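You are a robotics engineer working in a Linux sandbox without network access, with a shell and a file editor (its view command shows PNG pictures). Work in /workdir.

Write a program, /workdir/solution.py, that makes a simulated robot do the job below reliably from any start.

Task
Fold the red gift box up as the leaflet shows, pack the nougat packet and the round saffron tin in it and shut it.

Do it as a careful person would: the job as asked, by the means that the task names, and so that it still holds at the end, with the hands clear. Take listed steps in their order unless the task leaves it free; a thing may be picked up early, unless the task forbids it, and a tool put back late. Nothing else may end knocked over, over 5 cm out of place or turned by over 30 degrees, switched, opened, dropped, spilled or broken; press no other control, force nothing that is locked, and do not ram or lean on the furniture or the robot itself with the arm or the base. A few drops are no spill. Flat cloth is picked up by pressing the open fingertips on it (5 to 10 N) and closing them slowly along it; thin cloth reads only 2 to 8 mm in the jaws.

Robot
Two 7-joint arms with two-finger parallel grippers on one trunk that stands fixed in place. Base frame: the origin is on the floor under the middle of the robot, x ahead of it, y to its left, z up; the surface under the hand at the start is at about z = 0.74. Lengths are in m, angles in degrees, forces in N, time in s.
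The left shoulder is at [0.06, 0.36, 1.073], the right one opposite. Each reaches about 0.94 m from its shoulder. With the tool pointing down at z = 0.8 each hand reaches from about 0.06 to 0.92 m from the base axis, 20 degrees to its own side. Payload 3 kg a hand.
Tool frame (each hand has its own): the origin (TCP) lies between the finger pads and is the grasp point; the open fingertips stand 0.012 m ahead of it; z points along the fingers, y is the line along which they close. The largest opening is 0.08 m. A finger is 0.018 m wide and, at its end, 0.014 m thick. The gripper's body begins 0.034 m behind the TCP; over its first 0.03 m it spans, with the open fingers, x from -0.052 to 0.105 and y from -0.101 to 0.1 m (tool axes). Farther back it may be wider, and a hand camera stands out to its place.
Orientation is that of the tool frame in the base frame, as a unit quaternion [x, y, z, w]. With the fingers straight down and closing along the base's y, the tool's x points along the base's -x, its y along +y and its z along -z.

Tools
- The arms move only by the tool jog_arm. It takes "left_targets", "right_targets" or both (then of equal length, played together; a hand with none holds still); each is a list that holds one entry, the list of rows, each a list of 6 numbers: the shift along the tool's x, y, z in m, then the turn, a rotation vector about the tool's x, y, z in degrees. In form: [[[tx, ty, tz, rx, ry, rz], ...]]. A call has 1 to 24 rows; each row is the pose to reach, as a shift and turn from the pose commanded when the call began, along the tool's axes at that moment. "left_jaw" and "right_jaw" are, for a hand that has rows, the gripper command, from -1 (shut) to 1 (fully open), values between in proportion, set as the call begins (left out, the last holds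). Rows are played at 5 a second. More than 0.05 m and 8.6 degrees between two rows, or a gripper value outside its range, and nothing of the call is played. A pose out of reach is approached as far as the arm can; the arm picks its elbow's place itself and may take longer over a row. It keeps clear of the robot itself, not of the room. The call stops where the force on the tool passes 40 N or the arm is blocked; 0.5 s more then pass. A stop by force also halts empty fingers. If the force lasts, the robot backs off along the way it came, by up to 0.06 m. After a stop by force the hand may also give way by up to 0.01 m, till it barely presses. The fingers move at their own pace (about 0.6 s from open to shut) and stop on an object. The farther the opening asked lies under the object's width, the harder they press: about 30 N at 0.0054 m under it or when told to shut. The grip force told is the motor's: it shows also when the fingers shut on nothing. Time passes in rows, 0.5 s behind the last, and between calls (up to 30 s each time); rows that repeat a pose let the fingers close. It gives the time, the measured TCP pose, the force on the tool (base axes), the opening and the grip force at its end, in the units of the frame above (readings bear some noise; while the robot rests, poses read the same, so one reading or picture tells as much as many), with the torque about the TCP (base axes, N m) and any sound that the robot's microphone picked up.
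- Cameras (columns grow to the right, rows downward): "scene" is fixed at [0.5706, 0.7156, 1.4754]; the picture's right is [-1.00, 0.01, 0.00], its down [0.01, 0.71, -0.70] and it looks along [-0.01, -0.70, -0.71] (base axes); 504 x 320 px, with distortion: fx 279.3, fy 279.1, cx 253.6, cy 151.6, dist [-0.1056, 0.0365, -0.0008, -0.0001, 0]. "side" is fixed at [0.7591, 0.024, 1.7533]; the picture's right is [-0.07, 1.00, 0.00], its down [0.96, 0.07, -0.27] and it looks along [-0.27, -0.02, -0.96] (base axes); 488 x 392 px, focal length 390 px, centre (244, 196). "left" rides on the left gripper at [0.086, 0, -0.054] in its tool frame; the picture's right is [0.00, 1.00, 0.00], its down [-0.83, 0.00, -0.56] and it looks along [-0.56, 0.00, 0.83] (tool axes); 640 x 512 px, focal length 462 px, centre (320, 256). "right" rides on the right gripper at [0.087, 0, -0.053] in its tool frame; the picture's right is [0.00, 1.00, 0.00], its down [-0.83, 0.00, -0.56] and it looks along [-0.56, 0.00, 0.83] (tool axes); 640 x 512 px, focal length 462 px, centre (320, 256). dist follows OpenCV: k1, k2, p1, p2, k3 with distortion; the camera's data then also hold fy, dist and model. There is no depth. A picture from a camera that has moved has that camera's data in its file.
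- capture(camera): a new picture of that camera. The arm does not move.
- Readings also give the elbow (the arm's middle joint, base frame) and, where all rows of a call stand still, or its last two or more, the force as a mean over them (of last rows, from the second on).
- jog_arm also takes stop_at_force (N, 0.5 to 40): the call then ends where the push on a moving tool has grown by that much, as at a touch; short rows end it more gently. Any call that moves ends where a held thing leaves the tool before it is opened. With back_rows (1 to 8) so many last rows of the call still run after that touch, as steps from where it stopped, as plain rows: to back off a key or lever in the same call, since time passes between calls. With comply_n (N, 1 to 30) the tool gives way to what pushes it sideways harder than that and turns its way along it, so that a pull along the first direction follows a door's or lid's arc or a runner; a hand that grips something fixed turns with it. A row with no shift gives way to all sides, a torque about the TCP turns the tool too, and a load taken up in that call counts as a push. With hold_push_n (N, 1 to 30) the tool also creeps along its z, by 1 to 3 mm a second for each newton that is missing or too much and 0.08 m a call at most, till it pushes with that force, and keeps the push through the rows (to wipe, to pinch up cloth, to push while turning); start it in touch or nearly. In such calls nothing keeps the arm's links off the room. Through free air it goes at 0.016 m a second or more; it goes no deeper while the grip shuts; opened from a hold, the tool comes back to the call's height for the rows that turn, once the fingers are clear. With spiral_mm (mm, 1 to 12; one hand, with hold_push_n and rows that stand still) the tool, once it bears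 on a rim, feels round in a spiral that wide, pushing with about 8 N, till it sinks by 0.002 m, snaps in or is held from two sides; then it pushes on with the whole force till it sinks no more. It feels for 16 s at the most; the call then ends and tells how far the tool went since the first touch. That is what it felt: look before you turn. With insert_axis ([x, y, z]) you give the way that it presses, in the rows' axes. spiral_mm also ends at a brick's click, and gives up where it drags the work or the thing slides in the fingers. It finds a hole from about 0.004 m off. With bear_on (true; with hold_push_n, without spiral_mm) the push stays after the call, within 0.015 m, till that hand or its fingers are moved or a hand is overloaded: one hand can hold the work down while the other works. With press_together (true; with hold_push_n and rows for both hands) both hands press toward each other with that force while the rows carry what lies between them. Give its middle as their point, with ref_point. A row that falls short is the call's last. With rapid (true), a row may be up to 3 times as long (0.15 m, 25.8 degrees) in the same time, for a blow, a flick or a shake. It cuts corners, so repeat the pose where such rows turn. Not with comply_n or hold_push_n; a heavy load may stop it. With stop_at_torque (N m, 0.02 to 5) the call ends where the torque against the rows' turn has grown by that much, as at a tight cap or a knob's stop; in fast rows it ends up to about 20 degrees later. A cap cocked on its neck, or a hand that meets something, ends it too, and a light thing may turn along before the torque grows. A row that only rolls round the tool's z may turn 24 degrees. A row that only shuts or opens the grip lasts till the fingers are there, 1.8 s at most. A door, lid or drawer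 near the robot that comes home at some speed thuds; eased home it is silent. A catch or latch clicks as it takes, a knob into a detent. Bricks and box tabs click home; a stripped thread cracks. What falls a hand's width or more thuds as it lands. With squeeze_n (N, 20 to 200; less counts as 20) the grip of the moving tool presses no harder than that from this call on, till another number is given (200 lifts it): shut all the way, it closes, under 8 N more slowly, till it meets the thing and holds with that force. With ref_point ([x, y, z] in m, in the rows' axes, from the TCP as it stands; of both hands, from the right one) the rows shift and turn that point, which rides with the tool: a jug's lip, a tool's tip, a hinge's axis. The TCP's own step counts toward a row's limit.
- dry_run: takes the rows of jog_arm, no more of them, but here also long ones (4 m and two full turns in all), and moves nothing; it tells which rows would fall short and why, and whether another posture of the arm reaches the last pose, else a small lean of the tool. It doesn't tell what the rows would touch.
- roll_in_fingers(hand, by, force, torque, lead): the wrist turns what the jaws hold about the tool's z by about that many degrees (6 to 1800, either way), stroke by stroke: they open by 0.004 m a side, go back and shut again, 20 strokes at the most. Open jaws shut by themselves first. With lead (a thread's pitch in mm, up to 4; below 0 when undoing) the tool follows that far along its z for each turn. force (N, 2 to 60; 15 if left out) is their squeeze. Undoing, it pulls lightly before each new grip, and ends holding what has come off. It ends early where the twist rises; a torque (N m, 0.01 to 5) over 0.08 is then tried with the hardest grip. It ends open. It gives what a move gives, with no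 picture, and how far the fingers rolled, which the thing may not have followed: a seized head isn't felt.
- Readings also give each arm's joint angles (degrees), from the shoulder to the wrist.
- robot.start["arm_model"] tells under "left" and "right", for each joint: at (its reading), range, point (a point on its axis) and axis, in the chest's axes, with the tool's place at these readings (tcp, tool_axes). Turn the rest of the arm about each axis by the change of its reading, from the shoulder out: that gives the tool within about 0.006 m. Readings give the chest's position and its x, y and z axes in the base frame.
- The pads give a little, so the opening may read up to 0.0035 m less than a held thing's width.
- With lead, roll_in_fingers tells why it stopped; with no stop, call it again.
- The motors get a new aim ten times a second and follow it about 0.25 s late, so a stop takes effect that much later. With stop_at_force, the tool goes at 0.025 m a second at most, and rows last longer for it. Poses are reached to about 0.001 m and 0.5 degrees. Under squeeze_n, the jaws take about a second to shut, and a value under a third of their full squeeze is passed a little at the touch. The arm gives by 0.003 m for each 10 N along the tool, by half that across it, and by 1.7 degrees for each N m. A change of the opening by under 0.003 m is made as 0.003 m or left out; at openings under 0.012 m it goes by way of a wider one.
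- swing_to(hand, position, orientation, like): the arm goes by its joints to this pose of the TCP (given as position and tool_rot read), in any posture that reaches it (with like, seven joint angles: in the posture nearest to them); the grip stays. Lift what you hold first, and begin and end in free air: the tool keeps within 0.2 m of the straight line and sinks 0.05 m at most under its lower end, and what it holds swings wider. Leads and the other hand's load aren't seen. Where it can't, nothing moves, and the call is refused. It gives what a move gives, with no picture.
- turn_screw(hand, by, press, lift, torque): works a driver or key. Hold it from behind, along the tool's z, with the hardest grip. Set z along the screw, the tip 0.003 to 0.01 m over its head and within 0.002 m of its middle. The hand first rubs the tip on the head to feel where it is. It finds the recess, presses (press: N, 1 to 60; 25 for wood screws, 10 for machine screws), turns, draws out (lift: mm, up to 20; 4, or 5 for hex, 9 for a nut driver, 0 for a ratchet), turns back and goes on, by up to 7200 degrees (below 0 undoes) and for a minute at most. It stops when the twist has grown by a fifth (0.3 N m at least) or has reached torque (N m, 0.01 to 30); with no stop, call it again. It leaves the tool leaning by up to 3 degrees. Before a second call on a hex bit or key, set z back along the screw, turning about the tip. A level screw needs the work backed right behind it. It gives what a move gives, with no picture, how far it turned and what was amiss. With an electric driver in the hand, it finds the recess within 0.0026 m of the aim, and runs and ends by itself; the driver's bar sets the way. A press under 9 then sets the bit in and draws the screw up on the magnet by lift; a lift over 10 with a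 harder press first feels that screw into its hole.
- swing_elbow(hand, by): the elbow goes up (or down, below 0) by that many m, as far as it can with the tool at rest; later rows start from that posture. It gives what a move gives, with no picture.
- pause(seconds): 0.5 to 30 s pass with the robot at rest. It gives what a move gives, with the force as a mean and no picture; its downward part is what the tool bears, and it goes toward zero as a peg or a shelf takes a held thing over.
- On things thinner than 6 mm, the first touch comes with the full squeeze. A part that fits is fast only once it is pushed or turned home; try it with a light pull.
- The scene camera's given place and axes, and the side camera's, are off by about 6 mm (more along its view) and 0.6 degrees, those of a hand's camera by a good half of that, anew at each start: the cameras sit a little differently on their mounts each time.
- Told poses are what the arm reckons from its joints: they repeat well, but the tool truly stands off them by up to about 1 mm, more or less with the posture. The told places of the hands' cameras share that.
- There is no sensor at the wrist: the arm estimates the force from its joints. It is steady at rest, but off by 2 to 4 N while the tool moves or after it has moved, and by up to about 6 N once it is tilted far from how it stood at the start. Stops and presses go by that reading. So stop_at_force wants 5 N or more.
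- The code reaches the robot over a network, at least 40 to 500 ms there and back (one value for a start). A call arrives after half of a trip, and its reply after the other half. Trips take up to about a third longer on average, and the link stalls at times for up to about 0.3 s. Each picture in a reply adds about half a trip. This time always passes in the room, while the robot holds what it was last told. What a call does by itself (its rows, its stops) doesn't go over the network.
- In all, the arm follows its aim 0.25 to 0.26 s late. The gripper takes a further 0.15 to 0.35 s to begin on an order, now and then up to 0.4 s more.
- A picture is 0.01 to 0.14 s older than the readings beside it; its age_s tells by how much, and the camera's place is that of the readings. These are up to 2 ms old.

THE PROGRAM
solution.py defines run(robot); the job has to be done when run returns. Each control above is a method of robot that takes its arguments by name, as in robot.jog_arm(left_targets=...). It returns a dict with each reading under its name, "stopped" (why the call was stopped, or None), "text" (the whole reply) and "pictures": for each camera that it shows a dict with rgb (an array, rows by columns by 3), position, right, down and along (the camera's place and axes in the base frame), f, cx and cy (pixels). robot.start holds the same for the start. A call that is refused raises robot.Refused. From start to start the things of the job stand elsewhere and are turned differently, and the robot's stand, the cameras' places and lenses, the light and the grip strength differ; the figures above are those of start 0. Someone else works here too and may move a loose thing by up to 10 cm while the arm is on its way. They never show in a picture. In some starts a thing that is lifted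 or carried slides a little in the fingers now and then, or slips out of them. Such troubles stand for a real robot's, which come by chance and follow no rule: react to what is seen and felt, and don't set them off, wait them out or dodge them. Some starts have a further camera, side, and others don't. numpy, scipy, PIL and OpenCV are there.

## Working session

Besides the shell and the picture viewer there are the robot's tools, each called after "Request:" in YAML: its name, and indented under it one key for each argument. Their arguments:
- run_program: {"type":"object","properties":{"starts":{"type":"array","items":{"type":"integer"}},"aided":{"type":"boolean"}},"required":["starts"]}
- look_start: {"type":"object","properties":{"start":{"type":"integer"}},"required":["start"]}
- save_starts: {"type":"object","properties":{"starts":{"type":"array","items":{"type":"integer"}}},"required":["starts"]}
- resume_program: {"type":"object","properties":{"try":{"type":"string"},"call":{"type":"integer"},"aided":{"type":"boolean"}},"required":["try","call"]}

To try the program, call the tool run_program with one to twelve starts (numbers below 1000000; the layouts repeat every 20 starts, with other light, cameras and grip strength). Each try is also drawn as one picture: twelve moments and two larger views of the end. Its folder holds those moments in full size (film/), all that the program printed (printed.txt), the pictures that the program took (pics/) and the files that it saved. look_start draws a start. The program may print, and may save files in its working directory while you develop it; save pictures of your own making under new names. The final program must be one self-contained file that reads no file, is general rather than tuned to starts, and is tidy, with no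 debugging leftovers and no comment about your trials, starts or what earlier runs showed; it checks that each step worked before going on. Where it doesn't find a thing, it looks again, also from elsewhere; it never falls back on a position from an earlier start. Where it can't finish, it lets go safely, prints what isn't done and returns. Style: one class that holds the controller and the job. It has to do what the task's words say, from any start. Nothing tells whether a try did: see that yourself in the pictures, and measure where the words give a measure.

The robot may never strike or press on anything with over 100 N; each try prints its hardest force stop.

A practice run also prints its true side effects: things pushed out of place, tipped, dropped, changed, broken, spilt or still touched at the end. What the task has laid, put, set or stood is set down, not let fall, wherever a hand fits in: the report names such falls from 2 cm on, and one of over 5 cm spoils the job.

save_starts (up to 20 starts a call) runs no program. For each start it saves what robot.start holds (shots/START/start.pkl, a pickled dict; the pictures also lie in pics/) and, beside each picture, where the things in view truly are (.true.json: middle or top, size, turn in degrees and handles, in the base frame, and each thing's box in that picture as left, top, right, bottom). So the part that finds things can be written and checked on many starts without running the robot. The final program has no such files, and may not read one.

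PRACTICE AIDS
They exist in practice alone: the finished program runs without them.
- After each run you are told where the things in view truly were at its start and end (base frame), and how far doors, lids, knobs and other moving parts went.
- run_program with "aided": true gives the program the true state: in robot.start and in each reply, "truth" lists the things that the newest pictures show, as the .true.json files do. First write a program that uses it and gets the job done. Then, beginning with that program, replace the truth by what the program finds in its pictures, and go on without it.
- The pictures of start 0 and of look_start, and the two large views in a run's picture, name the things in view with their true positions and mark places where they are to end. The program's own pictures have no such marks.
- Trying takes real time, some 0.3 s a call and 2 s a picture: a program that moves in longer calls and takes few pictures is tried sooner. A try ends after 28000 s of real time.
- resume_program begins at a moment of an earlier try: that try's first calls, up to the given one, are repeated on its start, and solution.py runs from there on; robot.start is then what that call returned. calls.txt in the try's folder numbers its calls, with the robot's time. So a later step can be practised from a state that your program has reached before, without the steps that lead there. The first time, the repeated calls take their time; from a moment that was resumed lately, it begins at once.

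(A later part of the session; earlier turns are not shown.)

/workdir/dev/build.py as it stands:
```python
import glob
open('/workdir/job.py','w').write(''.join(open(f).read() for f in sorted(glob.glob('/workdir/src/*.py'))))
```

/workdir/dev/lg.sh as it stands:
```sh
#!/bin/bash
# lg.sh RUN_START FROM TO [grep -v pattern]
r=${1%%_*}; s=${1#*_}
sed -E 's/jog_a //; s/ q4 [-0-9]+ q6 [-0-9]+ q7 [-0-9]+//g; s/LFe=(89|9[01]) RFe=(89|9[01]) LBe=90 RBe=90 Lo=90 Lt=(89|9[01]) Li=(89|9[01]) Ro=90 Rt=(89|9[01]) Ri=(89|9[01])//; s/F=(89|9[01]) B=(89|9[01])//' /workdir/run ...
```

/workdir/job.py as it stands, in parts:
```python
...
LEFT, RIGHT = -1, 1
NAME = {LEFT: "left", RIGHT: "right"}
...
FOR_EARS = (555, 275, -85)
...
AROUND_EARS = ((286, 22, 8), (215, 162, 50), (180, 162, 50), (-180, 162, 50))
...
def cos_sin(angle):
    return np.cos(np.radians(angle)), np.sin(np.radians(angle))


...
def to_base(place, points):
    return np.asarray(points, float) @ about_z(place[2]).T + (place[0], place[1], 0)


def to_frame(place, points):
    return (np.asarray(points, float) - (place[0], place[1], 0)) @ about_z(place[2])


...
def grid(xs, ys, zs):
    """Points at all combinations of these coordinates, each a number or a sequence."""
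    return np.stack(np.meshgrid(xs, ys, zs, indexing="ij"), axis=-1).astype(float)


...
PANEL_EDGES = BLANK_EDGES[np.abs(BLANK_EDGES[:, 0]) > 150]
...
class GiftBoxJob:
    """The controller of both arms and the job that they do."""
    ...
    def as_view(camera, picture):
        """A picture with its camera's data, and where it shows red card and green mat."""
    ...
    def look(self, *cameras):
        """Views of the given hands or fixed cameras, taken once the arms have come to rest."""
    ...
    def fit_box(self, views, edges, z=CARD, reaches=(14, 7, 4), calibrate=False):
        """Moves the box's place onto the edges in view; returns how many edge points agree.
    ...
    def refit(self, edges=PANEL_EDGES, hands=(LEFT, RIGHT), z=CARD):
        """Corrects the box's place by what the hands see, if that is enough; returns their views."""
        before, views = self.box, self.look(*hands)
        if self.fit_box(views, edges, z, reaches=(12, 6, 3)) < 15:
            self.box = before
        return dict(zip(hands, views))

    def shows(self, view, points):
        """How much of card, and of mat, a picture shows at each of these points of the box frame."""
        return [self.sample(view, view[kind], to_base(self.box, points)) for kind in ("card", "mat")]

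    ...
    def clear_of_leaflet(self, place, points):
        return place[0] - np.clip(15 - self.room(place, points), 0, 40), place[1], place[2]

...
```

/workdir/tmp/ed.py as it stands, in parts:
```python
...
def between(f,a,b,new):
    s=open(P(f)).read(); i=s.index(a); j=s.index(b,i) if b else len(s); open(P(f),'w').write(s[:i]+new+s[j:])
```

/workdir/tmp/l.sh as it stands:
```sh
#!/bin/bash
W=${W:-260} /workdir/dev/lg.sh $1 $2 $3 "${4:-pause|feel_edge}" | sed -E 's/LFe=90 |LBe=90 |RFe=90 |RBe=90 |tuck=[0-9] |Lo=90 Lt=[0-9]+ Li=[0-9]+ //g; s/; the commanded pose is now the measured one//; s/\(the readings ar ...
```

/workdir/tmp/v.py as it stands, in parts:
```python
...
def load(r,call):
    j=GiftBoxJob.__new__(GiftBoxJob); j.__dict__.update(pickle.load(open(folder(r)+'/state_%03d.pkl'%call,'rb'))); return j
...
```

View /workdir/runs/118_start307/film.png

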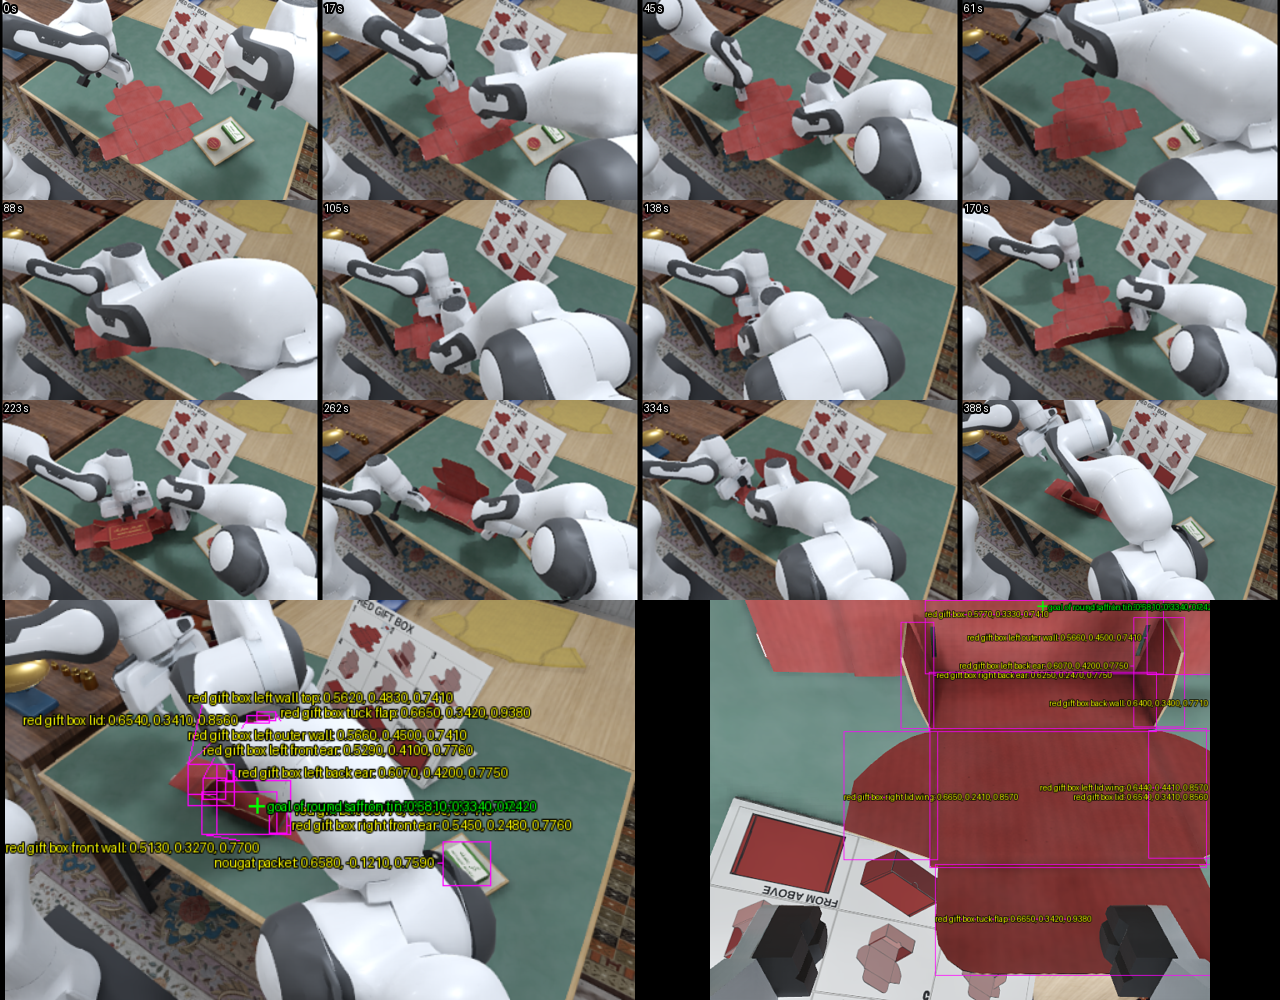

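```bash
cd /workdir; cat > tmp/trk2.py <<'E'
import sys,glob,json,pickle; sys.path.insert(0,'/workdir')
from job import *
from PIL import Image
np.set_printoptions(precision=1,suppress=True)
run=sys.argv[1]; lo,hi=int(sys.argv[2]),int(sys.argv[3])
j=GiftBoxJob.__new__(GiftBoxJob); j.mount_error=pickle.load(open(sorted(glob.glob('runs/119_start307/state_*.pkl'))[-1],'rb'))['mount_error']
pics=sorted([p for p in glob.glob('runs/%s/pics/*.png'%run) if '/000_' not in p],key=lambda p:int(p.split('/')[-1].split('_')[0]))
caps=[l.split() for l in open('runs/%s/calls.txt'%run) if 'capture' in l]
def view(p):
    pic=json.load(open(p[:-4]+'.json')); pic['rgb']=np.array(Image.open(p).convert('RGB'))
    return j.as_view(p.split('_')[-1][:-4],pic)
L=[(int(c[0]),p) for c,p in zip(caps,pics) if lo<=int(c[0])<=hi]
j.box=FOR_EARS
for (n,p),(m,q) in zip(L,L[1:]):
    if m==n+1 and 'left' in p and 'right' in q:
        vs=[view(p),view(q)]; b0=j.box
        o='%d '%n
        for reaches in((12,6,3),(30,12,6,3),(30,30,12,6,3)):
            j.box=b0; k=j.fit_box(vs,PANEL_EDGES,reaches=reaches); o+='%s %d | '%(np.array(j.box),k)
        print(o,'Lcam',to_frame(j.box,vs[0]['position']),'Rcam',to_frame(j.box,vs[1]['position']))
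E
python tmp/trk2.py 118_start307 130 200; echo; python tmp/trk2.py 119_start307 143 206; sed -n 125,162p runs/118_start307/calls.txt | paste -sd' '
```

```text
144 [554.3 277.  -84.6] 47 | [554.3 277.  -84.6] 47 | [554.3 277.  -84.6] 47 |  Lcam [-152.9 -196.8  141.5] Rcam [274.7  -1.   32.9]
152 [557.6 276.4 -85.2] 47 | [557.6 276.4 -85.2] 47 | [557.6 276.4 -85.2] 47 |  Lcam [-150.6 -161.   176. ] Rcam [274.6  -0.6  32.9]
160 [557.5 277.  -85.2] 47 | [557.5 276.9 -85.2] 47 | [557.5 277.  -85.2] 47 |  Lcam [-150.1 -156.5  176. ] Rcam [275.   -0.4  32.9]
170 [556.6 276.4 -85.1] 48 | [556.5 276.3 -85.1] 47 | [556.6 276.3 -85.1] 49 |  Lcam [-274.6    3.2   33.1] Rcam [ 152.5 -198.6  140.2]
178 [563.3 278.  -84.4] 16 | [561.3 301.3 -84.8] 40 | [561.3 301.3 -84.8] 40 |  Lcam [-253.6   -0.6   33.8] Rcam [ 172.9 -164.2  174.7]
183 [561.2 301.2 -84.8] 48 | [561.2 301.2 -84.8] 48 | [561.2 301.2 -84.8] 48 |  Lcam [-253.6   -0.6   33.8] Rcam [ 177.2 -197.1  139.6]
191 [561.4 301.1 -84.8] 46 | [561.4 301.  -84.8] 46 | [561.5 301.1 -84.8] 46 |  Lcam [-253.4   -0.7   33.7] Rcam [ 148.7 -157.5  174.9]

146 [554.4 276.2 -84.5] 47 | [554.4 276.2 -84.5] 47 | [554.4 276.3 -84.5] 47 |  Lcam [-153.7 -196.8  141.2] Rcam [274.1  -1.7  32.9]
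154 [557.4 275.5 -85.2] 48 | [557.4 275.5 -85.2] 48 | [557.4 275.6 -85.2] 48 |  Lcam [-149.8 -161.4  175.7] Rcam [273.8  -1.1  33. ]
162 [557.  276.1 -85. ] 47 | [557.  276.1 -85. ] 47 | [557.  276.1 -85. ] 47 |  Lcam [-150.7 -155.5  175.6] Rcam [273.8  -1.   32.8]
172 [556.  275.6 -84.9] 47 | [556.  275.6 -84.9] 47 | [556.  275.6 -84.9] 47 |  Lcam [-274.4    1.3   33.3] Rcam [ 152.3 -198.7  140.3]
180 [556.  276.3 -85. ] 41 | [556.  276.2 -85. ] 42 | [556.  276.3 -85. ] 42 |  Lcam [-273.9    1.3   33.3] Rcam [ 150.3 -156.2  174.6]
189 [556.  276.1 -85.1] 42 | [556.  276.  -85.1] 42 | [556.  276.1 -85.1] 42 |  Lcam [-274.1    1.4   33.3] Rcam [ 149.5 -156.9  174. ]
198 [555.9 275.8 -85.2] 47 | [555.9 275.7 -85.2] 47 | [555.9 275.7 -85.2] 47 |  Lcam [-150.6 -156.7  176. ] Rcam [272.6   1.4  32.4]
125 210.3 s jog_arm 126 213.0 s jog_arm 127 222.7 s pause 128 227.6 s jog_arm 129 229.0 s pause 130 229.2 s capture 131 232.3 s jog_arm 132 233.9 s swing_elbow 133 236.2 s jog_arm 134 238.1 s jog_arm 135 241.5 s jog_arm 136 243.5 s jog_arm 137 247.4 s jog_arm 138 249.0 s jog_arm 139 251.3 s jog_arm 140 252.6 s jog_arm 141 255.6 s jog_arm 142 258.7 s jog_arm 143 260.1 s pause 144 260.3 s capture 145 260.6 s capture 146 262.3 s jog_arm 147 267.8 s jog_arm 148 272.5 s pause 149 276.8 s jog_arm 150 278.7 s jog_arm 151 280.1 s pause 152 280.3 s capture 153 280.6 s capture 154 285.4 s jog_arm 155 290.7 s jog_arm 156 296.4 s pause 157 300.9 s jog_arm 158 302.4 s jog_arm 159 303.8 s pause 160 304.0 s capture 161 304.3 s capture 162 306.4 s jog_arm
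```

```bash
cd /workdir; W=200 tmp/l.sh 119_307 160 196 "pause"
```

```text
#160 ear_stands:886 l p[-151 -70 122] F[0 -1 1] w20
#162 refit:447 left
#163 refit:447 right fit 47 [557. 276.1 -85. ] [+0 +0 +0] F=7 shows card 0.84 mat 0.03 edge 1.00
#164 stop_pressing:672 r p[205 -2 121] F[-1 -1 -1] w76 [-0 -1 +0] F=74 B=74 LFe=96 LBe=92 RBe=-10
#165 swing set_elbow:298 l p[-150 -69 122] F[-1 -2 -1] w0
#166 hold_panel:653 l p[-173 0 23] F[-2 0 -3] w76
#167 press:305 l p[-173 0 16] F[-1 -4 10] w76
#168 press:305 l p[-173 0 16] F[-1 -7 20] w76
#169 swing set_elbow:298 r p[204 -2 121] F[-1 0 0] w76
#170 fold_front_ear:858 r p[140 -105 104] F[-1 1 0] w0
#172 refit:447 left
#173 refit:447 right fit 48 [556. 275.7 -84.9] [-0 +0 -0] F=7
#174 fold_front_ear:860 r p[139 -87 23] F[0 0 1] w0 [-0 +0 -0] F=74 B=74 LFe=96 LBe=92 RBe=-10
#175 fold_front_ear:861 r p[59 -38 35] F[-1 2 -1] w0 [-0 +0 -0] F=72 B=74 LFe=95 RFe=161 LBe=91 RBe=-10
#177 fold_front_ear:863 r p[119 -37 110] F[0 1 -1] w0 [-0 +0 -0] F=72 B=74 LFe=95 RFe=93 LBe=91 RBe=-10
#178 ear_stands:886 r p[150 -70 122] F[-1 1 1] w0
#180 refit:447 left
#181 refit:447 right fit 42 [556. 276.3 -85. ] [+0 -0 +0] F=7 shows card 0.91 mat 0.00 edge 1.00
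#182 swing set_elbow:298 r p[150 -69 122] F[-1 1 0] w0 [+0 -0 +0] F=72 B=74 LFe=95 RFe=93 LBe=91 RBe=-10
#183 fold_back_ear:877 r p[136 48 41] F[0 1 0] w50 [+0 -0 +0] F=72 B=77 LFe=95 RFe=93 LBe=91 RBe=-6
#184 fold_back_ear:879 r p[23 34 37] F[0 0 1] w50 [+0 -0 +0] F=73 B=76 LFe=95 RFe=93 LBe=91 RBe=156
#186 fold_back_ear:881 r p[82 9 111] F[-2 0 -1] w50 [+0 -0 +0] F=73 B=75 LFe=95 RFe=93 LBe=91 RBe=91
#187 ear_stands:886 r p[150 -70 121] F[-2 0 1] w0
#189 refit:447 left
#190 refit:447 right fit 42 [556. 276.1 -85.1] [+0 +0 +0] F=7 shows card 0.84 mat 0.04 edge 1.00
#191 stop_pressing:672 l p[-203 1 122] F[1 -1 0] w76 [+0 +0 +0] F=73 B=75 LFe=95 RFe=93 LBe=91 RBe=91
#192 hold_panel:653 r p[174 0 22] F[-1 0 0] w76
#193 press:305 r p[173 1 16] F[0 -1 11] w76
#194 press:305 r p[173 1 16] F[3 -4 21] w76
#195 swing set_elbow:298 l p[-203 1 122] F[1 -3 -3] w76
#196 straighten_walls:906 l p[-150 -70 122] F[-1 -1 -2] w0
```

```bash
cd /workdir; grep -h -i "out of reach" runs/*/log.txt runs/*/printed.txt 2>/dev/null | cut -c1-330 | sed -E 's/[0-9]+(\.[0-9]+)?/N/g' | sort | uniq -c | sort -rn | head -12; grep -h -i -B1 -A3 ">>.*out of reach" runs/1*/log.txt | cut -c1-300 | tail -20
```

```text
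      5    >> left hand out of reach, approached as far as the arm can: row N (row N: the arm would meet the other arm; short by N m and N degrees)
      3    >> right hand out of reach, approached as far as the arm can: row N
      1 Stopped: a pose is out of reach. Not done: fold in the ears; fold and lock the left wall; fold and lock the right wall; pack the nougat packet; pack the saffron tin; fold the wings of the lid; shut the lid.
      1    >> right hand out of reach, approached as far as the arm can: row N (row N: the arm would meet the other arm; short by N m and N degrees)
      1    >> left hand out of reach, approached as far as the arm can: row N (row N: the arm would meet the robot's body; short by N m and N degrees)
      1    >> left hand out of reach, approached as far as the arm can: row N (row N: joint N, N at its end (N is at the shoulder); short by N m and N degrees)
      1    >> left hand out of reach, approached as far as the arm can: row N (row N: joint N at its end (N is at the shoulder); short by N m and N degrees)
      1    >> left hand out of reach, approached as far as the arm can: row N
```

```bash
cd /workdir; cat src/h_pack.py src/i_lid.py
```

```text
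    # ---- Packing ----

    def find_gift(self, gift):
        """Looks down on the table beside the box, from one place after another."""
        best, place = 0.05, None
        for x, y in ((470, -190), (600, -170), (520, -360), (370, -200), (500, -20)):
            self.go(RIGHT, (np.array([x, y, 330.0]), fingers_down(180, -20)), jaw=68)
            contrast, seen = self.spot(*self.look(RIGHT), gift, (x - 20, y), 250, (BOARD / 2,))
            if contrast > best:
                best, place = contrast, seen
            if best > 0.1:
                break
        if place is None:
            raise Trouble(f"the {gift.name} is not to be seen")
        return place

    def sight_gift(self, gift, near, floors):
        """Place of a gift under the right hand, with the view that shows it."""
        view, = self.look(RIGHT)
        contrast, place = self.spot(view, gift, near, 40, floors)
        if contrast < gift.contrast:
            raise Trouble(f"the {gift.name} is no longer where it was")
        return place, view

    def take_gift(self, gift):
        def over(z):
            return self.pose((gift.off_middle, 0, floor + 9 + z), fingers_down(0, 5), frame=place)

        place, floor = self.find_gift(gift), BOARD
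        if self.beside_box(place):
            self.move_box(OFF_THE_GIFTS)
            place = self.find_gift(gift)
        if self.beside_box(place):
            raise Trouble(f"the {gift.name} lies where the box is in the hand's way")
        self.go(RIGHT, over(150), over(90))
        place, view = self.sight_gift(gift, place, np.arange(0, 13, 1.5))
        beside = to_base(place, grid(range(-20, 21, 5), (-36, 36), BOARD / 2))
        floor = BOARD * (1 - self.sample(view, view["mat"], beside).mean())
        self.go(RIGHT, over(60), over(32))
        doubt = 3 + min(floor, BOARD - floor)
        place, _ = self.sight_gift(gift, place, floor + np.arange(-doubt, doubt + 1, 1.5))
        self.go(RIGHT, over(28))
        self.go(RIGHT, over(0), stop_at_force=8)
        self.set_jaw(RIGHT, 0, rows=6, squeeze_n=20)
        self.go(RIGHT, over(35), step=20, carrying=True)
        if not self.holds(gift):
            raise Slipped(f"the {gift.name} is not between the fingers")

    def holds(self, gift):
        return abs(self.opening(RIGHT) - gift.width) < 5

    def put_gift(self, gift):
        x, y = np.subtract(gift.slot, (0, gift.off_middle))

        def tips(x, y, z):
            return self.pose((x, y, z), about_y(gift.roll) @ fingers_down(-90, 5))

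        self.go(RIGHT, tips(245, -25, 65), tips(170, -25, 95), tips(x, y - 10, 95), tips(x, y, 80),
                tips(x, y, gift.tips_z + 22), step=25, carrying=True)
        with suppress(Stopped):
            self.go(RIGHT, tips(x, y, gift.tips_z), stop_at_force=8, carrying=True)
        self.set_jaw(RIGHT, self.opening(RIGHT) + 4.5, rows=4)
        self.go(RIGHT, tips(x, y, 75), step=20)

    def locate_box(self):
        """Finds the folded box by its foot, looking again from higher up where that is needed."""
        known = self.box
        for corner in ((105, -85, 135), (140, -100, 260)):
            self.go(RIGHT, self.pose(corner, fingers_down(-45), frame=known))
            views = self.look(RIGHT)
            match, self.box = self.search(views, FOOT, FOOT[:3], known[2] + np.arange(-45, 46, 3))
            if match > 0.5 and self.fit_box(views, FOOT_EDGES, 0.5) > 25:
                return
        raise Trouble("the box is not to be seen")

    def move_box(self, goal):
        self.go(RIGHT, self.pose((200, -60, 200), fingers_down(-90)))
        self.rise(LEFT, 270)
        self.go(LEFT, self.at_front_wall(LEFT, -70, 270, 170))
        self.pinch_front(LEFT)
        self.slide_by_front(goal)
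        self.release_front(LEFT)
        self.locate_box()

    def check_box(self):
        """Finds the box and slides it back to its place for packing if it is not there."""
        self.locate_box()
        off = np.subtract(self.box, FOR_PACKING)
        if np.hypot(*off[:2]) > 20 or abs(off[2]) > 8:
            self.move_box(FOR_PACKING)

    def beside_box(self, place):
        """Whether the gripper's body would come down on the box if the hand took a gift there."""
        x, y, _ = np.abs(to_frame(self.box, at_height(place[:2], 0)))
        return np.hypot(max(x - 87, 0), max(y - 57, 0)) < 108

    def packed(self, gift):
        """Whether the right hand, looking in over the front wall, sees a gift on the box's floor."""
        self.go(RIGHT, self.pose((0, -25, 130), fingers_down(-90, -5)))
        contrast, place = self.spot(*self.look(RIGHT), gift, self.box, 80, np.arange(CARD, 25, 2))
        x, y, _ = to_frame(self.box, at_height(place[:2], 0))
        return contrast > gift.contrast and abs(x) < 62 and abs(y) < 36

    def set_down(self, gift):
        """Lowers a gift that the right hand holds onto whatever is under it, and leaves it there."""
        if self.holds(gift):
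            with suppress(Stopped):
                self.go(RIGHT, self.shifted(RIGHT, (0, 0, 18 - self.aim[RIGHT][0][2])), stop_at_force=8)
            self.set_jaw(RIGHT, gift.width + 5, rows=4)
        self.rise(RIGHT, 190)

    def make_room(self):
        """Sets the tin aside if it lies where a finger has to go down beside the packet."""
        nougat, tin = self.find_gift(NOUGAT), self.find_gift(TIN)
        along, across, _ = to_frame(nougat, at_height(tin[:2], 0))
        if abs(along - NOUGAT.off_middle) < 42 and abs(across) < 82:
            self.take_gift(TIN._replace(yaws=(nougat[2] % 180 + 90,)))
            position, rotation = self.aim[RIGHT]
            aside = to_base(nougat, (along, np.copysign(92, across), position[2]))
            self.go(RIGHT, (aside, rotation), step=20, carrying=True)
            self.set_down(TIN)

    def pack(self, gift):
        for attempt in range(9):
            try:
                self.check_box()
                if attempt and self.packed(gift):
                    return
                if gift is NOUGAT:
                    self.make_room()
                self.take_gift(gift)
                self.put_gift(gift)
            except Trouble as trouble:
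                print(f"Looking again: {trouble}")
                self.set_down(gift)
        raise Trouble(f"the {gift.name} does not get into the box")

    # ---- The lid ----

    def fold_wing(self, hand):
        """The rear finger sweeps a wing forward, then both fingers crease it against the lid."""
        rotation = mirrored(hand, 0, 55)

        def sweeping(angle, radius, gap=0):
            c, s = cos_sin(angle)
            off = 1 + gap
            return self.pose((hand * (78 + radius * c + off * s), 55 - radius * s + off * c, 121), rotation,
                             (-9, hand * (24 + np.interp(angle, (70, 110), (THICK, 0))), TIP))

        def tips(x, y, z=121):
            return self.pose((hand * x, y, z), rotation, (-9, 0, TIP))

        self.go(hand, self.pose((hand * 230, -20, 150), rotation), jaw=48)
        self.set_elbow(hand)
        self.go(hand, self.pose((hand * 220, 105, 130), rotation), sweeping(0, 75, 14), sweeping(0, 36, 14))
        self.go(hand, *[sweeping(angle, np.interp(angle, (0, 65, 135), (36, 42, 34)))
                        for angle in range(0, 136, 15)], step=10)
        for jaw in (32, 22, 10):
            self.go(hand, *[tips(54, 56.5 - jaw / 2)] * 2, jaw=jaw, squeeze_n=20)
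        self.wait(3)
        self.go(hand, tips(54, 51.5), tips(54, 50), tips(60, 46), tips(100, 46, 131), jaw=40, step=8)
        self.go(hand, self.pose((hand * 170, 20, 170), rotation))

    def wing_folded(self, hand):
        self.go(hand, self.pose((hand * 150, -40, 240), mirrored(hand, 0, 10)))
        return self.bare(hand, grid(hand * np.arange(102, 123, 4), 54, range(115, 141, 5)))

    def fold_wings(self):
        def fold(hand):
            self.insist(hand, partial(self.fold_wing, hand), partial(self.wing_folded, hand),
                        "a wing of the lid does not stay folded")

        self.check_box()
        try:
            self.pinch_front(RIGHT)
        except Trouble as trouble:
            print(f"Looking again: {trouble}")
            self.rise(RIGHT, 190)
            self.check_box()
            self.pinch_front(RIGHT)
        fold(LEFT)
        self.hold_rim(LEFT)
        self.release_front(RIGHT)
        fold(RIGHT)

    @staticmethod
    def on_tuck(lid, tuck, distance):
        """Point of the tuck flap, for the lid's angle from upright and the flap's angle to the lid."""
        (c1, s1), (c2, s2) = cos_sin(lid), cos_sin(lid + tuck)
        return np.array([10, 56.5 - 110 * s1 - distance * s2, 63 + 110 * c1 + distance * c2])

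    def fold_tuck(self):
        """Bends the tuck flap forward between the fingers, then creases it with the palm."""
        def gripping(lid, tuck, distance=35):
            return self.pose(self.on_tuck(lid, tuck, distance), about_x(lid + tuck) @ fingers_down(0),
                             (0, 0, 0))

        def palming(lid, tuck, shift=(0, 0, 0)):
            return self.pose(self.on_tuck(lid, tuck, 54) + shift,
                             about_x(max(0, lid + tuck - 90)) @ fingers_down(0), (0, 40, -34))

        self.go(RIGHT, self.pose((170, 20, 270), fingers_down(0, 25)), gripping(0, 0, 85), gripping(0, 0),
                jaw=60)
        self.set_jaw(RIGHT, 20, rows=2)
        self.set_jaw(RIGHT, 0, rows=4, squeeze_n=20)
        if not self.holds_card(RIGHT):
            raise Trouble("the tuck flap is not between the fingers")
        self.go(RIGHT, *[gripping(-tuck / 4, tuck) for tuck in (10, 20, 30, 40, *[50] * 10)])
        self.go(RIGHT, *[gripping(-12.5, 50)] * 3, palming(-3, 25, (0, -22, 15)), jaw=80)
        self.go(RIGHT, palming(-5, 35), palming(-8, 50), palming(-14, 70), palming(-18, 90),
                palming(-20, 108), palming(-20, 125), step=10)
        self.wait(5)
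        self.go(RIGHT, palming(-15, 105), palming(-8, 80), palming(-8, 80, (0, 0, 65)), step=15)

    def tuck_folded(self):
        """Whether the right hand sees the tuck flap reach forward from the top of the lid."""
        self.go(RIGHT, self.pose((10, 70, 235), fingers_down(0)), jaw=58)
        flap = np.array([self.on_tuck(-10, 71, distance) for distance in range(22, 41, 3)])
        card, _ = self.shows(*self.look(RIGHT), flap + grid(range(-72, -63, 2), 0, 0))
        return card.mean() > 0.5

    def close_lid(self):
        """Wedges lid and tuck flap between the fingers and leads the flap in behind the front wall."""
        def rear_tip(point, jaw, roll=0, lean=0):
            return self.pose(point, about_x(roll) @ fingers_down(0, lean), (0, -jaw / 2, TIP))

        def astride(lid):
            roll = max(lid - 31, 0)
            behind, before = np.tan(np.radians([lid - roll, 60 - lid + roll]))
            depth = 28 / (behind + before)
            off = about_x(roll) @ (0, 1 + depth * behind, -depth)
            return rear_tip(self.on_tuck(lid, 0, 0) + off, 30, roll)

        def on_lid(lid, jaw, roll=0):
            return rear_tip(self.on_tuck(lid, 0, -27) + (0, 0, 1), jaw, roll)

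        self.go(RIGHT, rear_tip((10, 105, 222), 58, -12, 14), jaw=58)
        self.go(RIGHT, rear_tip((10, 105, 160), 58, -12, 10), step=8)
        self.go(RIGHT, *[rear_tip((10, 77, 162), 30, -12, 5)] * 3, jaw=30, step=8, squeeze_n=200)
        self.go(RIGHT, *[astride(lid) for lid in (0, 7)], step=6)
        self.stop_pressing(LEFT)
        self.go(RIGHT, *[astride(lid) for lid in (15, 23, 31, 40, 49, 58, 66)], step=8)
        self.go(RIGHT, on_lid(68, 30, 24), on_lid(71, 30, 14), step=4, turn=5)
        self.go(RIGHT, *[on_lid(73, 46, 6)] * 2, on_lid(76, 46), jaw=46)
        self.go(RIGHT, *[on_lid(lid, 46) for lid in (80, 84, 87, 89)], step=2)
        self.go(RIGHT, self.shifted(RIGHT, (0, 0, 60)), step=8)

    def reopen_lid(self):
        """Lifts the lid by the edge of a tuck flap that has stayed outside, and holds the box again."""
        def lifting(lid, shift=(0, 0, 0)):
            rotation = about_x(np.clip(lid + 20, 0, 35)) @ fingers_down(0)
            return self.pose(self.on_tuck(lid, 62, 55) + shift, rotation, (0, -THICK, TIP - 22))

        self.go(RIGHT, lifting(66, (0, -40, 110)), lifting(66, (0, -30, 0)), jaw=0)
        self.go(RIGHT, *[lifting(lid) for lid in range(66, -35, -10)], step=12)
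        self.wait(5)
        self.go(RIGHT, lifting(0), lifting(0, (0, 0, 65)), step=20)
        self.hold_rim(LEFT)

    def press_lid_home(self):
        def over(z):
            return self.pose((10, -36, 64 + z), fingers_down(0))

        self.go(RIGHT, over(70), over(10), jaw=0, step=15)
        self.press(RIGHT, over, 13)
        self.wait(4)
        self.go(RIGHT, over(10), over(65), step=20)

    def is_shut(self):
        """Whether no card stands up over the box's top or out before its front wall."""
        self.rise(RIGHT, 240, jaw=0)
        self.locate_box()
        self.go(RIGHT, self.pose((120, -75, 180), fingers_down(0, 15)), jaw=80)
        view, = self.look(RIGHT)
        above = grid(-78, range(-50, -9, 5), range(74, 85, 5))
        before = grid(range(-50, 51, 10), range(-71, -64, 3), (15, 25))
        return all(self.shows(view, points)[0].mean() < 0.15 for points in (above, before))

    def shut_box(self):
        self.insist(RIGHT, self.fold_tuck, self.tuck_folded, "the tuck flap does not stay folded")
        for _ in range(3):
            with suppress(Stopped):
                self.close_lid()
            if self.is_shut():
                self.insist(RIGHT, self.press_lid_home, self.is_shut, "the lid does not stay shut")
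                return
            self.reopen_lid()
        raise Trouble("the tuck flap does not go in behind the front wall")
```

```bash
cd /workdir; cat > tmp/wide.py <<'E'
import sys,glob,json,pickle,re; sys.path.insert(0,'/workdir')
from job import *
from PIL import Image
np.set_printoptions(precision=1,suppress=True)
rng=np.random.default_rng(0)
j=GiftBoxJob.__new__(GiftBoxJob)
def view(p):
    pic=json.load(open(p[:-4]+'.json')); pic['rgb']=np.array(Image.open(p).convert('RGB'))
    return j.as_view(p.split('_')[-1][:-4],pic)
R=[(12,6,3),(30,12,6,3),(40,20,12,6,3),(40,25,12,6,3)]
res={r:[] for r in R}; offs=[]
for run in sorted(glob.glob('runs/115_*'))+['runs/119_start307']:
    st=sorted(glob.glob(run+'/state_*.pkl'))
    if len(st)<7: continue
    S=pickle.load(open(st[3],'rb')); j.mount_error=S['mount_error']; j.leaflet=S['leaflet']
    goal=j.clear_of_leaflet(FOR_EARS,AROUND_EARS)
    pics=sorted([p for p in glob.glob(run+'/pics/*.png') if '/000_' not in p],key=lambda p:int(p.split('/')[-1].split('_')[0]))
    caps=[int(l.split()[0]) for l in open(run+'/calls.txt') if 'capture' in l]
    if len(pics)!=len(caps): print('skip',run,len(pics),len(caps)); continue
    P=dict(zip(caps,pics)); log=open(run+'/log.txt').read()
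    for m in re.finditer(r'ear_stands:\d+ .*?#(\d+) captu refit:\d+ left.*?fit (\d+) \[([^\]]*)\]',log,re.S):
        n=int(m.group(1)); b=np.array(m.group(3).split(),float); vs=[view(P[n]),view(P[n+1])]
        offs.append(b-goal)
        for d in (0,15,25,35):
            a=rng.uniform(0,360); start=b+(*(d*np.array(cos_sin(a))),rng.normal()*d/10)
            for r in R:
                j.box=tuple(start); k=j.fit_box(vs,PANEL_EDGES,reaches=r); res[r].append((d,np.abs(j.box-b).max(),k))
for r in R:
    a=np.array(res[r]); print(r,[(d,int((a[a[:,0]==d,1]<1).sum()),int((a[:,0]==d).sum()),round(a[a[:,0]==d,1].max(),1)) for d in (0,15,25,35)])
offs=np.array(offs); print(len(offs),offs.min(0),offs.max(0),np.hypot(*offs[:,:2].T).max())
E
time python tmp/wide.py
```

```text
(12, 6, 3) [(0, 47, 48, np.float64(1.2)), (15, 21, 48, np.float64(23.2)), (25, 4, 48, np.float64(25.0)), (35, 2, 48, np.float64(34.8))]
(30, 12, 6, 3) [(0, 42, 48, np.float64(4.5)), (15, 46, 48, np.float64(2.2)), (25, 42, 48, np.float64(25.0)), (35, 21, 48, np.float64(35.0))]
(40, 20, 12, 6, 3) [(0, 48, 48, np.float64(0.5)), (15, 46, 48, np.float64(4.6)), (25, 46, 48, np.float64(24.4)), (35, 44, 48, np.float64(34.4))]
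(40, 25, 12, 6, 3) [(0, 47, 48, np.float64(4.3)), (15, 45, 48, np.float64(2.1)), (25, 44, 48, np.float64(24.4)), (35, 43, 48, np.float64(34.0))]
48 [-0.3 -2.5 -1.2] [6.4 2.9 0.8] 6.58027355054479
real	1m18.156s
user	0m52.861s
sys	0m0.340s
```

```bash
cd /workdir; python - <<'E'
import re
s=open('tmp/wide.py').read()
s=s.replace("R=[(12,6,3),(30,12,6,3),(40,20,12,6,3),(40,25,12,6,3)]","R=[(12,6,3),(40,20,12,6,3),(40,30,20,12,6,6,3)]")
s=s.replace("a=rng.uniform(0,360);","a=rng.choice([rng.uniform(0,360),95,-85]);")
s=s.replace("res[r].append((d,np.abs(j.box-b).max(),k))","res[r].append((d,np.abs(j.box-b).max(),k,*(j.box-b)))")
s+='''
pickle.dump(res,open('tmp/wide.pkl','wb'))
N=np.array(res[R[0]])
for r in R[1:]:
    W=np.array(res[r])
    for margin in (0,2,4,6):
        C=np.where((W[:,2]>N[:,2]+margin)[:,None],W,N)
        print(r,margin,[(d,int((C[C[:,0]==d,1]<1.5).sum()),float(C[C[:,0]==d,1].max().round(1))) for d in (0,15,25,35)])
    print(np.c_[N,W][W[:,1]>1.5])
'''
open('tmp/wide.py','w').write(s)
E
python tmp/wide.py; grep -n "refit(" job.py
```

```text
(12, 6, 3) [(0, 47, 48, np.float64(1.2)), (15, 29, 48, np.float64(26.8)), (25, 16, 48, np.float64(25.6)), (35, 7, 48, np.float64(35.0))]
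(40, 20, 12, 6, 3) [(0, 48, 48, np.float64(0.5)), (15, 48, 48, np.float64(0.5)), (25, 48, 48, np.float64(0.4)), (35, 34, 48, np.float64(34.8))]
(40, 30, 20, 12, 6, 6, 3) [(0, 47, 48, np.float64(3.4)), (15, 47, 48, np.float64(4.4)), (25, 46, 48, np.float64(4.2)), (35, 37, 48, np.float64(34.7))]
48 [-0.3 -2.5 -1.2] [6.4 2.9 0.8] 6.58027355054479
(40, 20, 12, 6, 3) 0 [(0, 48, 0.5), (15, 48, 0.5), (25, 48, 0.4), (35, 35, 34.8)]
(40, 20, 12, 6, 3) 2 [(0, 48, 1.2), (15, 48, 0.5), (25, 48, 0.4), (35, 35, 34.8)]
(40, 20, 12, 6, 3) 4 [(0, 48, 1.2), (15, 48, 0.5), (25, 48, 0.4), (35, 35, 34.8)]
(40, 20, 12, 6, 3) 6 [(0, 48, 1.2), (15, 48, 0.5), (25, 48, 0.4), (35, 35, 34.8)]
[[ 35.   26.   10.   -5.   26.   -1.1  35.   24.5  12.  -15.9  24.5 -21.4]
 [ 35.   34.9   0.    3.1 -34.9  -4.9  35.    3.   34.   -3.   -0.2  -0.9]
 [ 35.   34.9   0.    3.1 -34.9  -8.3  35.    6.7  24.   -6.7  -1.1  -2.1]
 [ 35.   11.2  19.   -4.4  11.2   1.1  35.   11.   19.   -4.3  11.    1. ]
 [ 35.   34.9   0.    3.1 -34.9   5.8  35.   34.8  12.   -9.1 -34.8  -2.9]
 [ 35.   34.9   0.    3.1 -34.9  -6.8  35.    4.1  25.   -4.1  -0.2  -1.4]
 [ 35.   32.5  12.  -17.6  32.5   3.8  35.   32.5  12.  -17.4  32.5   3.7]
 [ 35.    3.9  39.   -0.3   3.9  -0.   35.    1.9  34.   -1.9  -0.2  -0.6]
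 [ 35.   34.9   0.   -3.1  34.9  -6.2  35.    6.6  37.   -0.6   6.6  -0. ]
 [ 35.   32.3  13.  -18.6  32.3   4.   35.   32.3  13.  -18.8  32.3   4.1]
 [ 35.   27.6   0.  -27.6  21.5  -2.9  35.    2.2  38.   -2.2  -0.1  -0.6]
 [ 35.   32.3  13.  -18.2  32.3   3.9  35.    3.6  12.   -3.6   0.6   1.2]
 [ 35.   34.8   5.   -3.2  34.8   0.7  35.   32.6  12.  -17.4  32.6   3.7]
 [ 35.    0.3  39.   -0.    0.3  -0.   35.    2.5  33.    0.4  -2.5   0.1]]
(40, 30, 20, 12, 6, 6, 3) 0 [(0, 48, 1.2), (15, 47, 3.7), (25, 47, 4.0), (35, 38, 34.7)]
(40, 30, 20, 12, 6, 6, 3) 2 [(0, 48, 1.2), (15, 47, 3.7), (25, 47, 4.0), (35, 38, 34.7)]
(40, 30, 20, 12, 6, 6, 3) 4 [(0, 48, 1.2), (15, 47, 3.7), (25, 47, 4.0), (35, 38, 34.7)]
(40, 30, 20, 12, 6, 6, 3) 6 [(0, 48, 1.2), (15, 47, 3.7), (25, 47, 4.0), (35, 38, 34.7)]
[[ 35.   26.   10.   -5.   26.   -1.1  35.   24.5  10.   -5.3  24.5  -1.2]
 [  0.    0.   46.   -0.    0.    0.    0.    3.4  34.   -3.4  -0.3  -1. ]
 [ 35.   34.9   0.    3.1 -34.9  -4.9  35.    3.2  34.   -3.2  -0.2  -1. ]
 [ 25.    4.   31.   -4.   -0.4  -1.2  25.    4.2  31.   -4.2  -0.4  -1.3]
 [ 15.    3.7  38.   -0.3   3.7   0.   15.    4.4  34.   -4.4  -0.4  -1.3]
 [ 35.   34.9   0.    3.1 -34.9  -8.3  35.    4.4  34.   -4.4  -0.4  -1.4]
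 [ 35.   11.2  19.   -4.4  11.2   1.1  35.   13.1  22.   -3.2  13.1   0.6]
 [ 35.   34.9   0.    3.1 -34.9   5.8  35.   34.7  12.   -9.7 -34.7  -3.1]
 [ 35.   34.9   0.    3.1 -34.9  -6.8  35.    5.3  22.   -2.4  -5.3  -0.8]
 [ 35.   32.5  12.  -17.6  32.5   3.8  35.   32.5  12.  -17.5  32.5   3.7]
 [ 35.   34.9   0.   -3.1  34.9  -6.2  35.    6.4  40.   -0.5   6.4  -0. ]
 [ 35.   32.3  13.  -18.6  32.3   4.   35.   32.3  13.  -18.7  32.3   4.1]
 [ 35.   34.8   5.   -3.2  34.8   0.7  35.   32.5  12.  -17.7  32.5   3.8]]
445:    def refit(self, edges=PANEL_EDGES, hands=(LEFT, RIGHT), z=CARD):
792:            self.refit(BLANK_EDGES[(BLANK_EDGES[:, 1] > -55) & (BLANK_EDGES[:, 1] < limit)])
859:        self.refit()
888:        card, mat = self.shows(self.refit()[hand], across)
907:        self.refit()
950:        self.refit(PANEL_EDGES[PANEL_EDGES[:, 0] * hand > 0])
975:        self.refit()
```

```bash
cd /workdir; cp -r src src_118 2>/dev/null; cat > tmp/e1.py <<'E'
from ed import *
between('c_see','    def refit(','    def shows(','''    def refit(self, edges=PANEL_EDGES, shifts=((0, 0, 0),)):
        """Corrects the box's place by what the hands see, if that is enough; returns their views.

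        The fit starts from each of these shifts of the place; a later one has to be clearly better.
        """
        known, views = self.box, self.look(LEFT, RIGHT)
        needed, best = 15, known
        for shift in shifts:
            self.box = (*to_base(known, shift)[:2], known[2])
            agreeing = self.fit_box(views, edges, reaches=(12, 6, 3))
            if agreeing >= needed:
                needed, best = agreeing + 3, self.box
        self.box = best
        return dict(zip(NAME, views))

''')
E
cat tmp/ed.py; cd tmp; python e1.py; cd ..; python dev/build.py; sed -n 443,462p job.py
cat > tmp/wide.py <<'E'
import sys,glob,json,pickle,re,time; sys.path.insert(0,'/workdir')
from job import *
from PIL import Image
np.set_printoptions(precision=1,suppress=True)
rng=np.random.default_rng(0)
j=GiftBoxJob.__new__(GiftBoxJob)
def view(p):
    pic=json.load(open(p[:-4]+'.json')); pic['rgb']=np.array(Image.open(p).convert('RGB'))
    return j.as_view(p.split('_')[-1][:-4],pic)
SH=grid((0,-15,15,-30,30,-45,45),(0,-15,15),0).reshape(-1,3)
res=[]
for run in sorted(glob.glob('runs/115_*'))+['runs/119_start307']:
    st=sorted(glob.glob(run+'/state_*.pkl'))
    if len(st)<7: continue
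    S=pickle.load(open(st[3],'rb')); j.mount_error=S['mount_error']
    pics=sorted([p for p in glob.glob(run+'/pics/*.png') if '/000_' not in p],key=lambda p:int(p.split('/')[-1].split('_')[0]))
    caps=[int(l.split()[0]) for l in open(run+'/calls.txt') if 'capture' in l]
    P=dict(zip(caps,pics)); log=open(run+'/log.txt').read()
    for m in re.finditer(r'ear_stands:\d+ .*?#(\d+) captu refit:\d+ left.*?fit (\d+) \[([^\]]*)\]',log,re.S):
        n=int(m.group(1)); b=np.array(m.group(3).split(),float); vs=[view(P[n]),view(P[n+1])]
        j.look=lambda *a: vs
        for d in (2,20,40):
            a=rng.choice([95,-85])+rng.uniform(-30,30); j.box=tuple(b+(*(d*np.array(cos_sin(a))),rng.normal()*d/20))
            t=time.process_time(); j.refit(shifts=SH); res.append((d,np.abs(j.box-b).max(),time.process_time()-t))
a=np.array(res)
for d in (2,20,40): print(d,np.sort(a[a[:,0]==d,1])[-8:],a[a[:,0]==d,2].mean())
E
time python tmp/wide.py
```

```text
def P(f): return '/workdir/src/'+f+('' if f.endswith('.py') else '.py')
def sub(f,a,b):
    s=open(P(f)).read(); assert s.count(a)==1,(f,a,s.count(a)); open(P(f),'w').write(s.replace(a,b))
def between(f,a,b,new):
    s=open(P(f)).read(); i=s.index(a); j=s.index(b,i) if b else len(s); open(P(f),'w').write(s[:i]+new+s[j:])
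        return int((np.abs(fit.fun[len(unknowns):]) < (1.5 if self.mount_error else 4)).sum())

    def refit(self, edges=PANEL_EDGES, shifts=((0, 0, 0),)):
        """Corrects the box's place by what the hands see, if that is enough; returns their views.

        The fit starts from each of these shifts of the place; a later one has to be clearly better.
        """
        known, views = self.box, self.look(LEFT, RIGHT)
        needed, best = 15, known
        for shift in shifts:
            self.box = (*to_base(known, shift)[:2], known[2])
            agreeing = self.fit_box(views, edges, reaches=(12, 6, 3))
            if agreeing >= needed:
                needed, best = agreeing + 3, self.box
        self.box = best
        return dict(zip(NAME, views))

    def shows(self, view, points):
        """How much of card, and of mat, a picture shows at each of these points of the box frame."""
        return [self.sample(view, view[kind], to_base(self.box, points)) for kind in ("card", "mat")]
2 [0.1 0.1 0.2 0.3 0.3 0.4 0.5 0.6] 0.6528500529166656
20 [0.3 0.3 0.3 0.4 0.4 0.5 0.5 0.6] 0.7795824014583325
40 [0.2 0.2 0.3 0.3 0.4 0.6 0.6 1. ] 0.7532293419791661
real	2m11.695s
user	1m48.161s
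sys	0m0.299s
```

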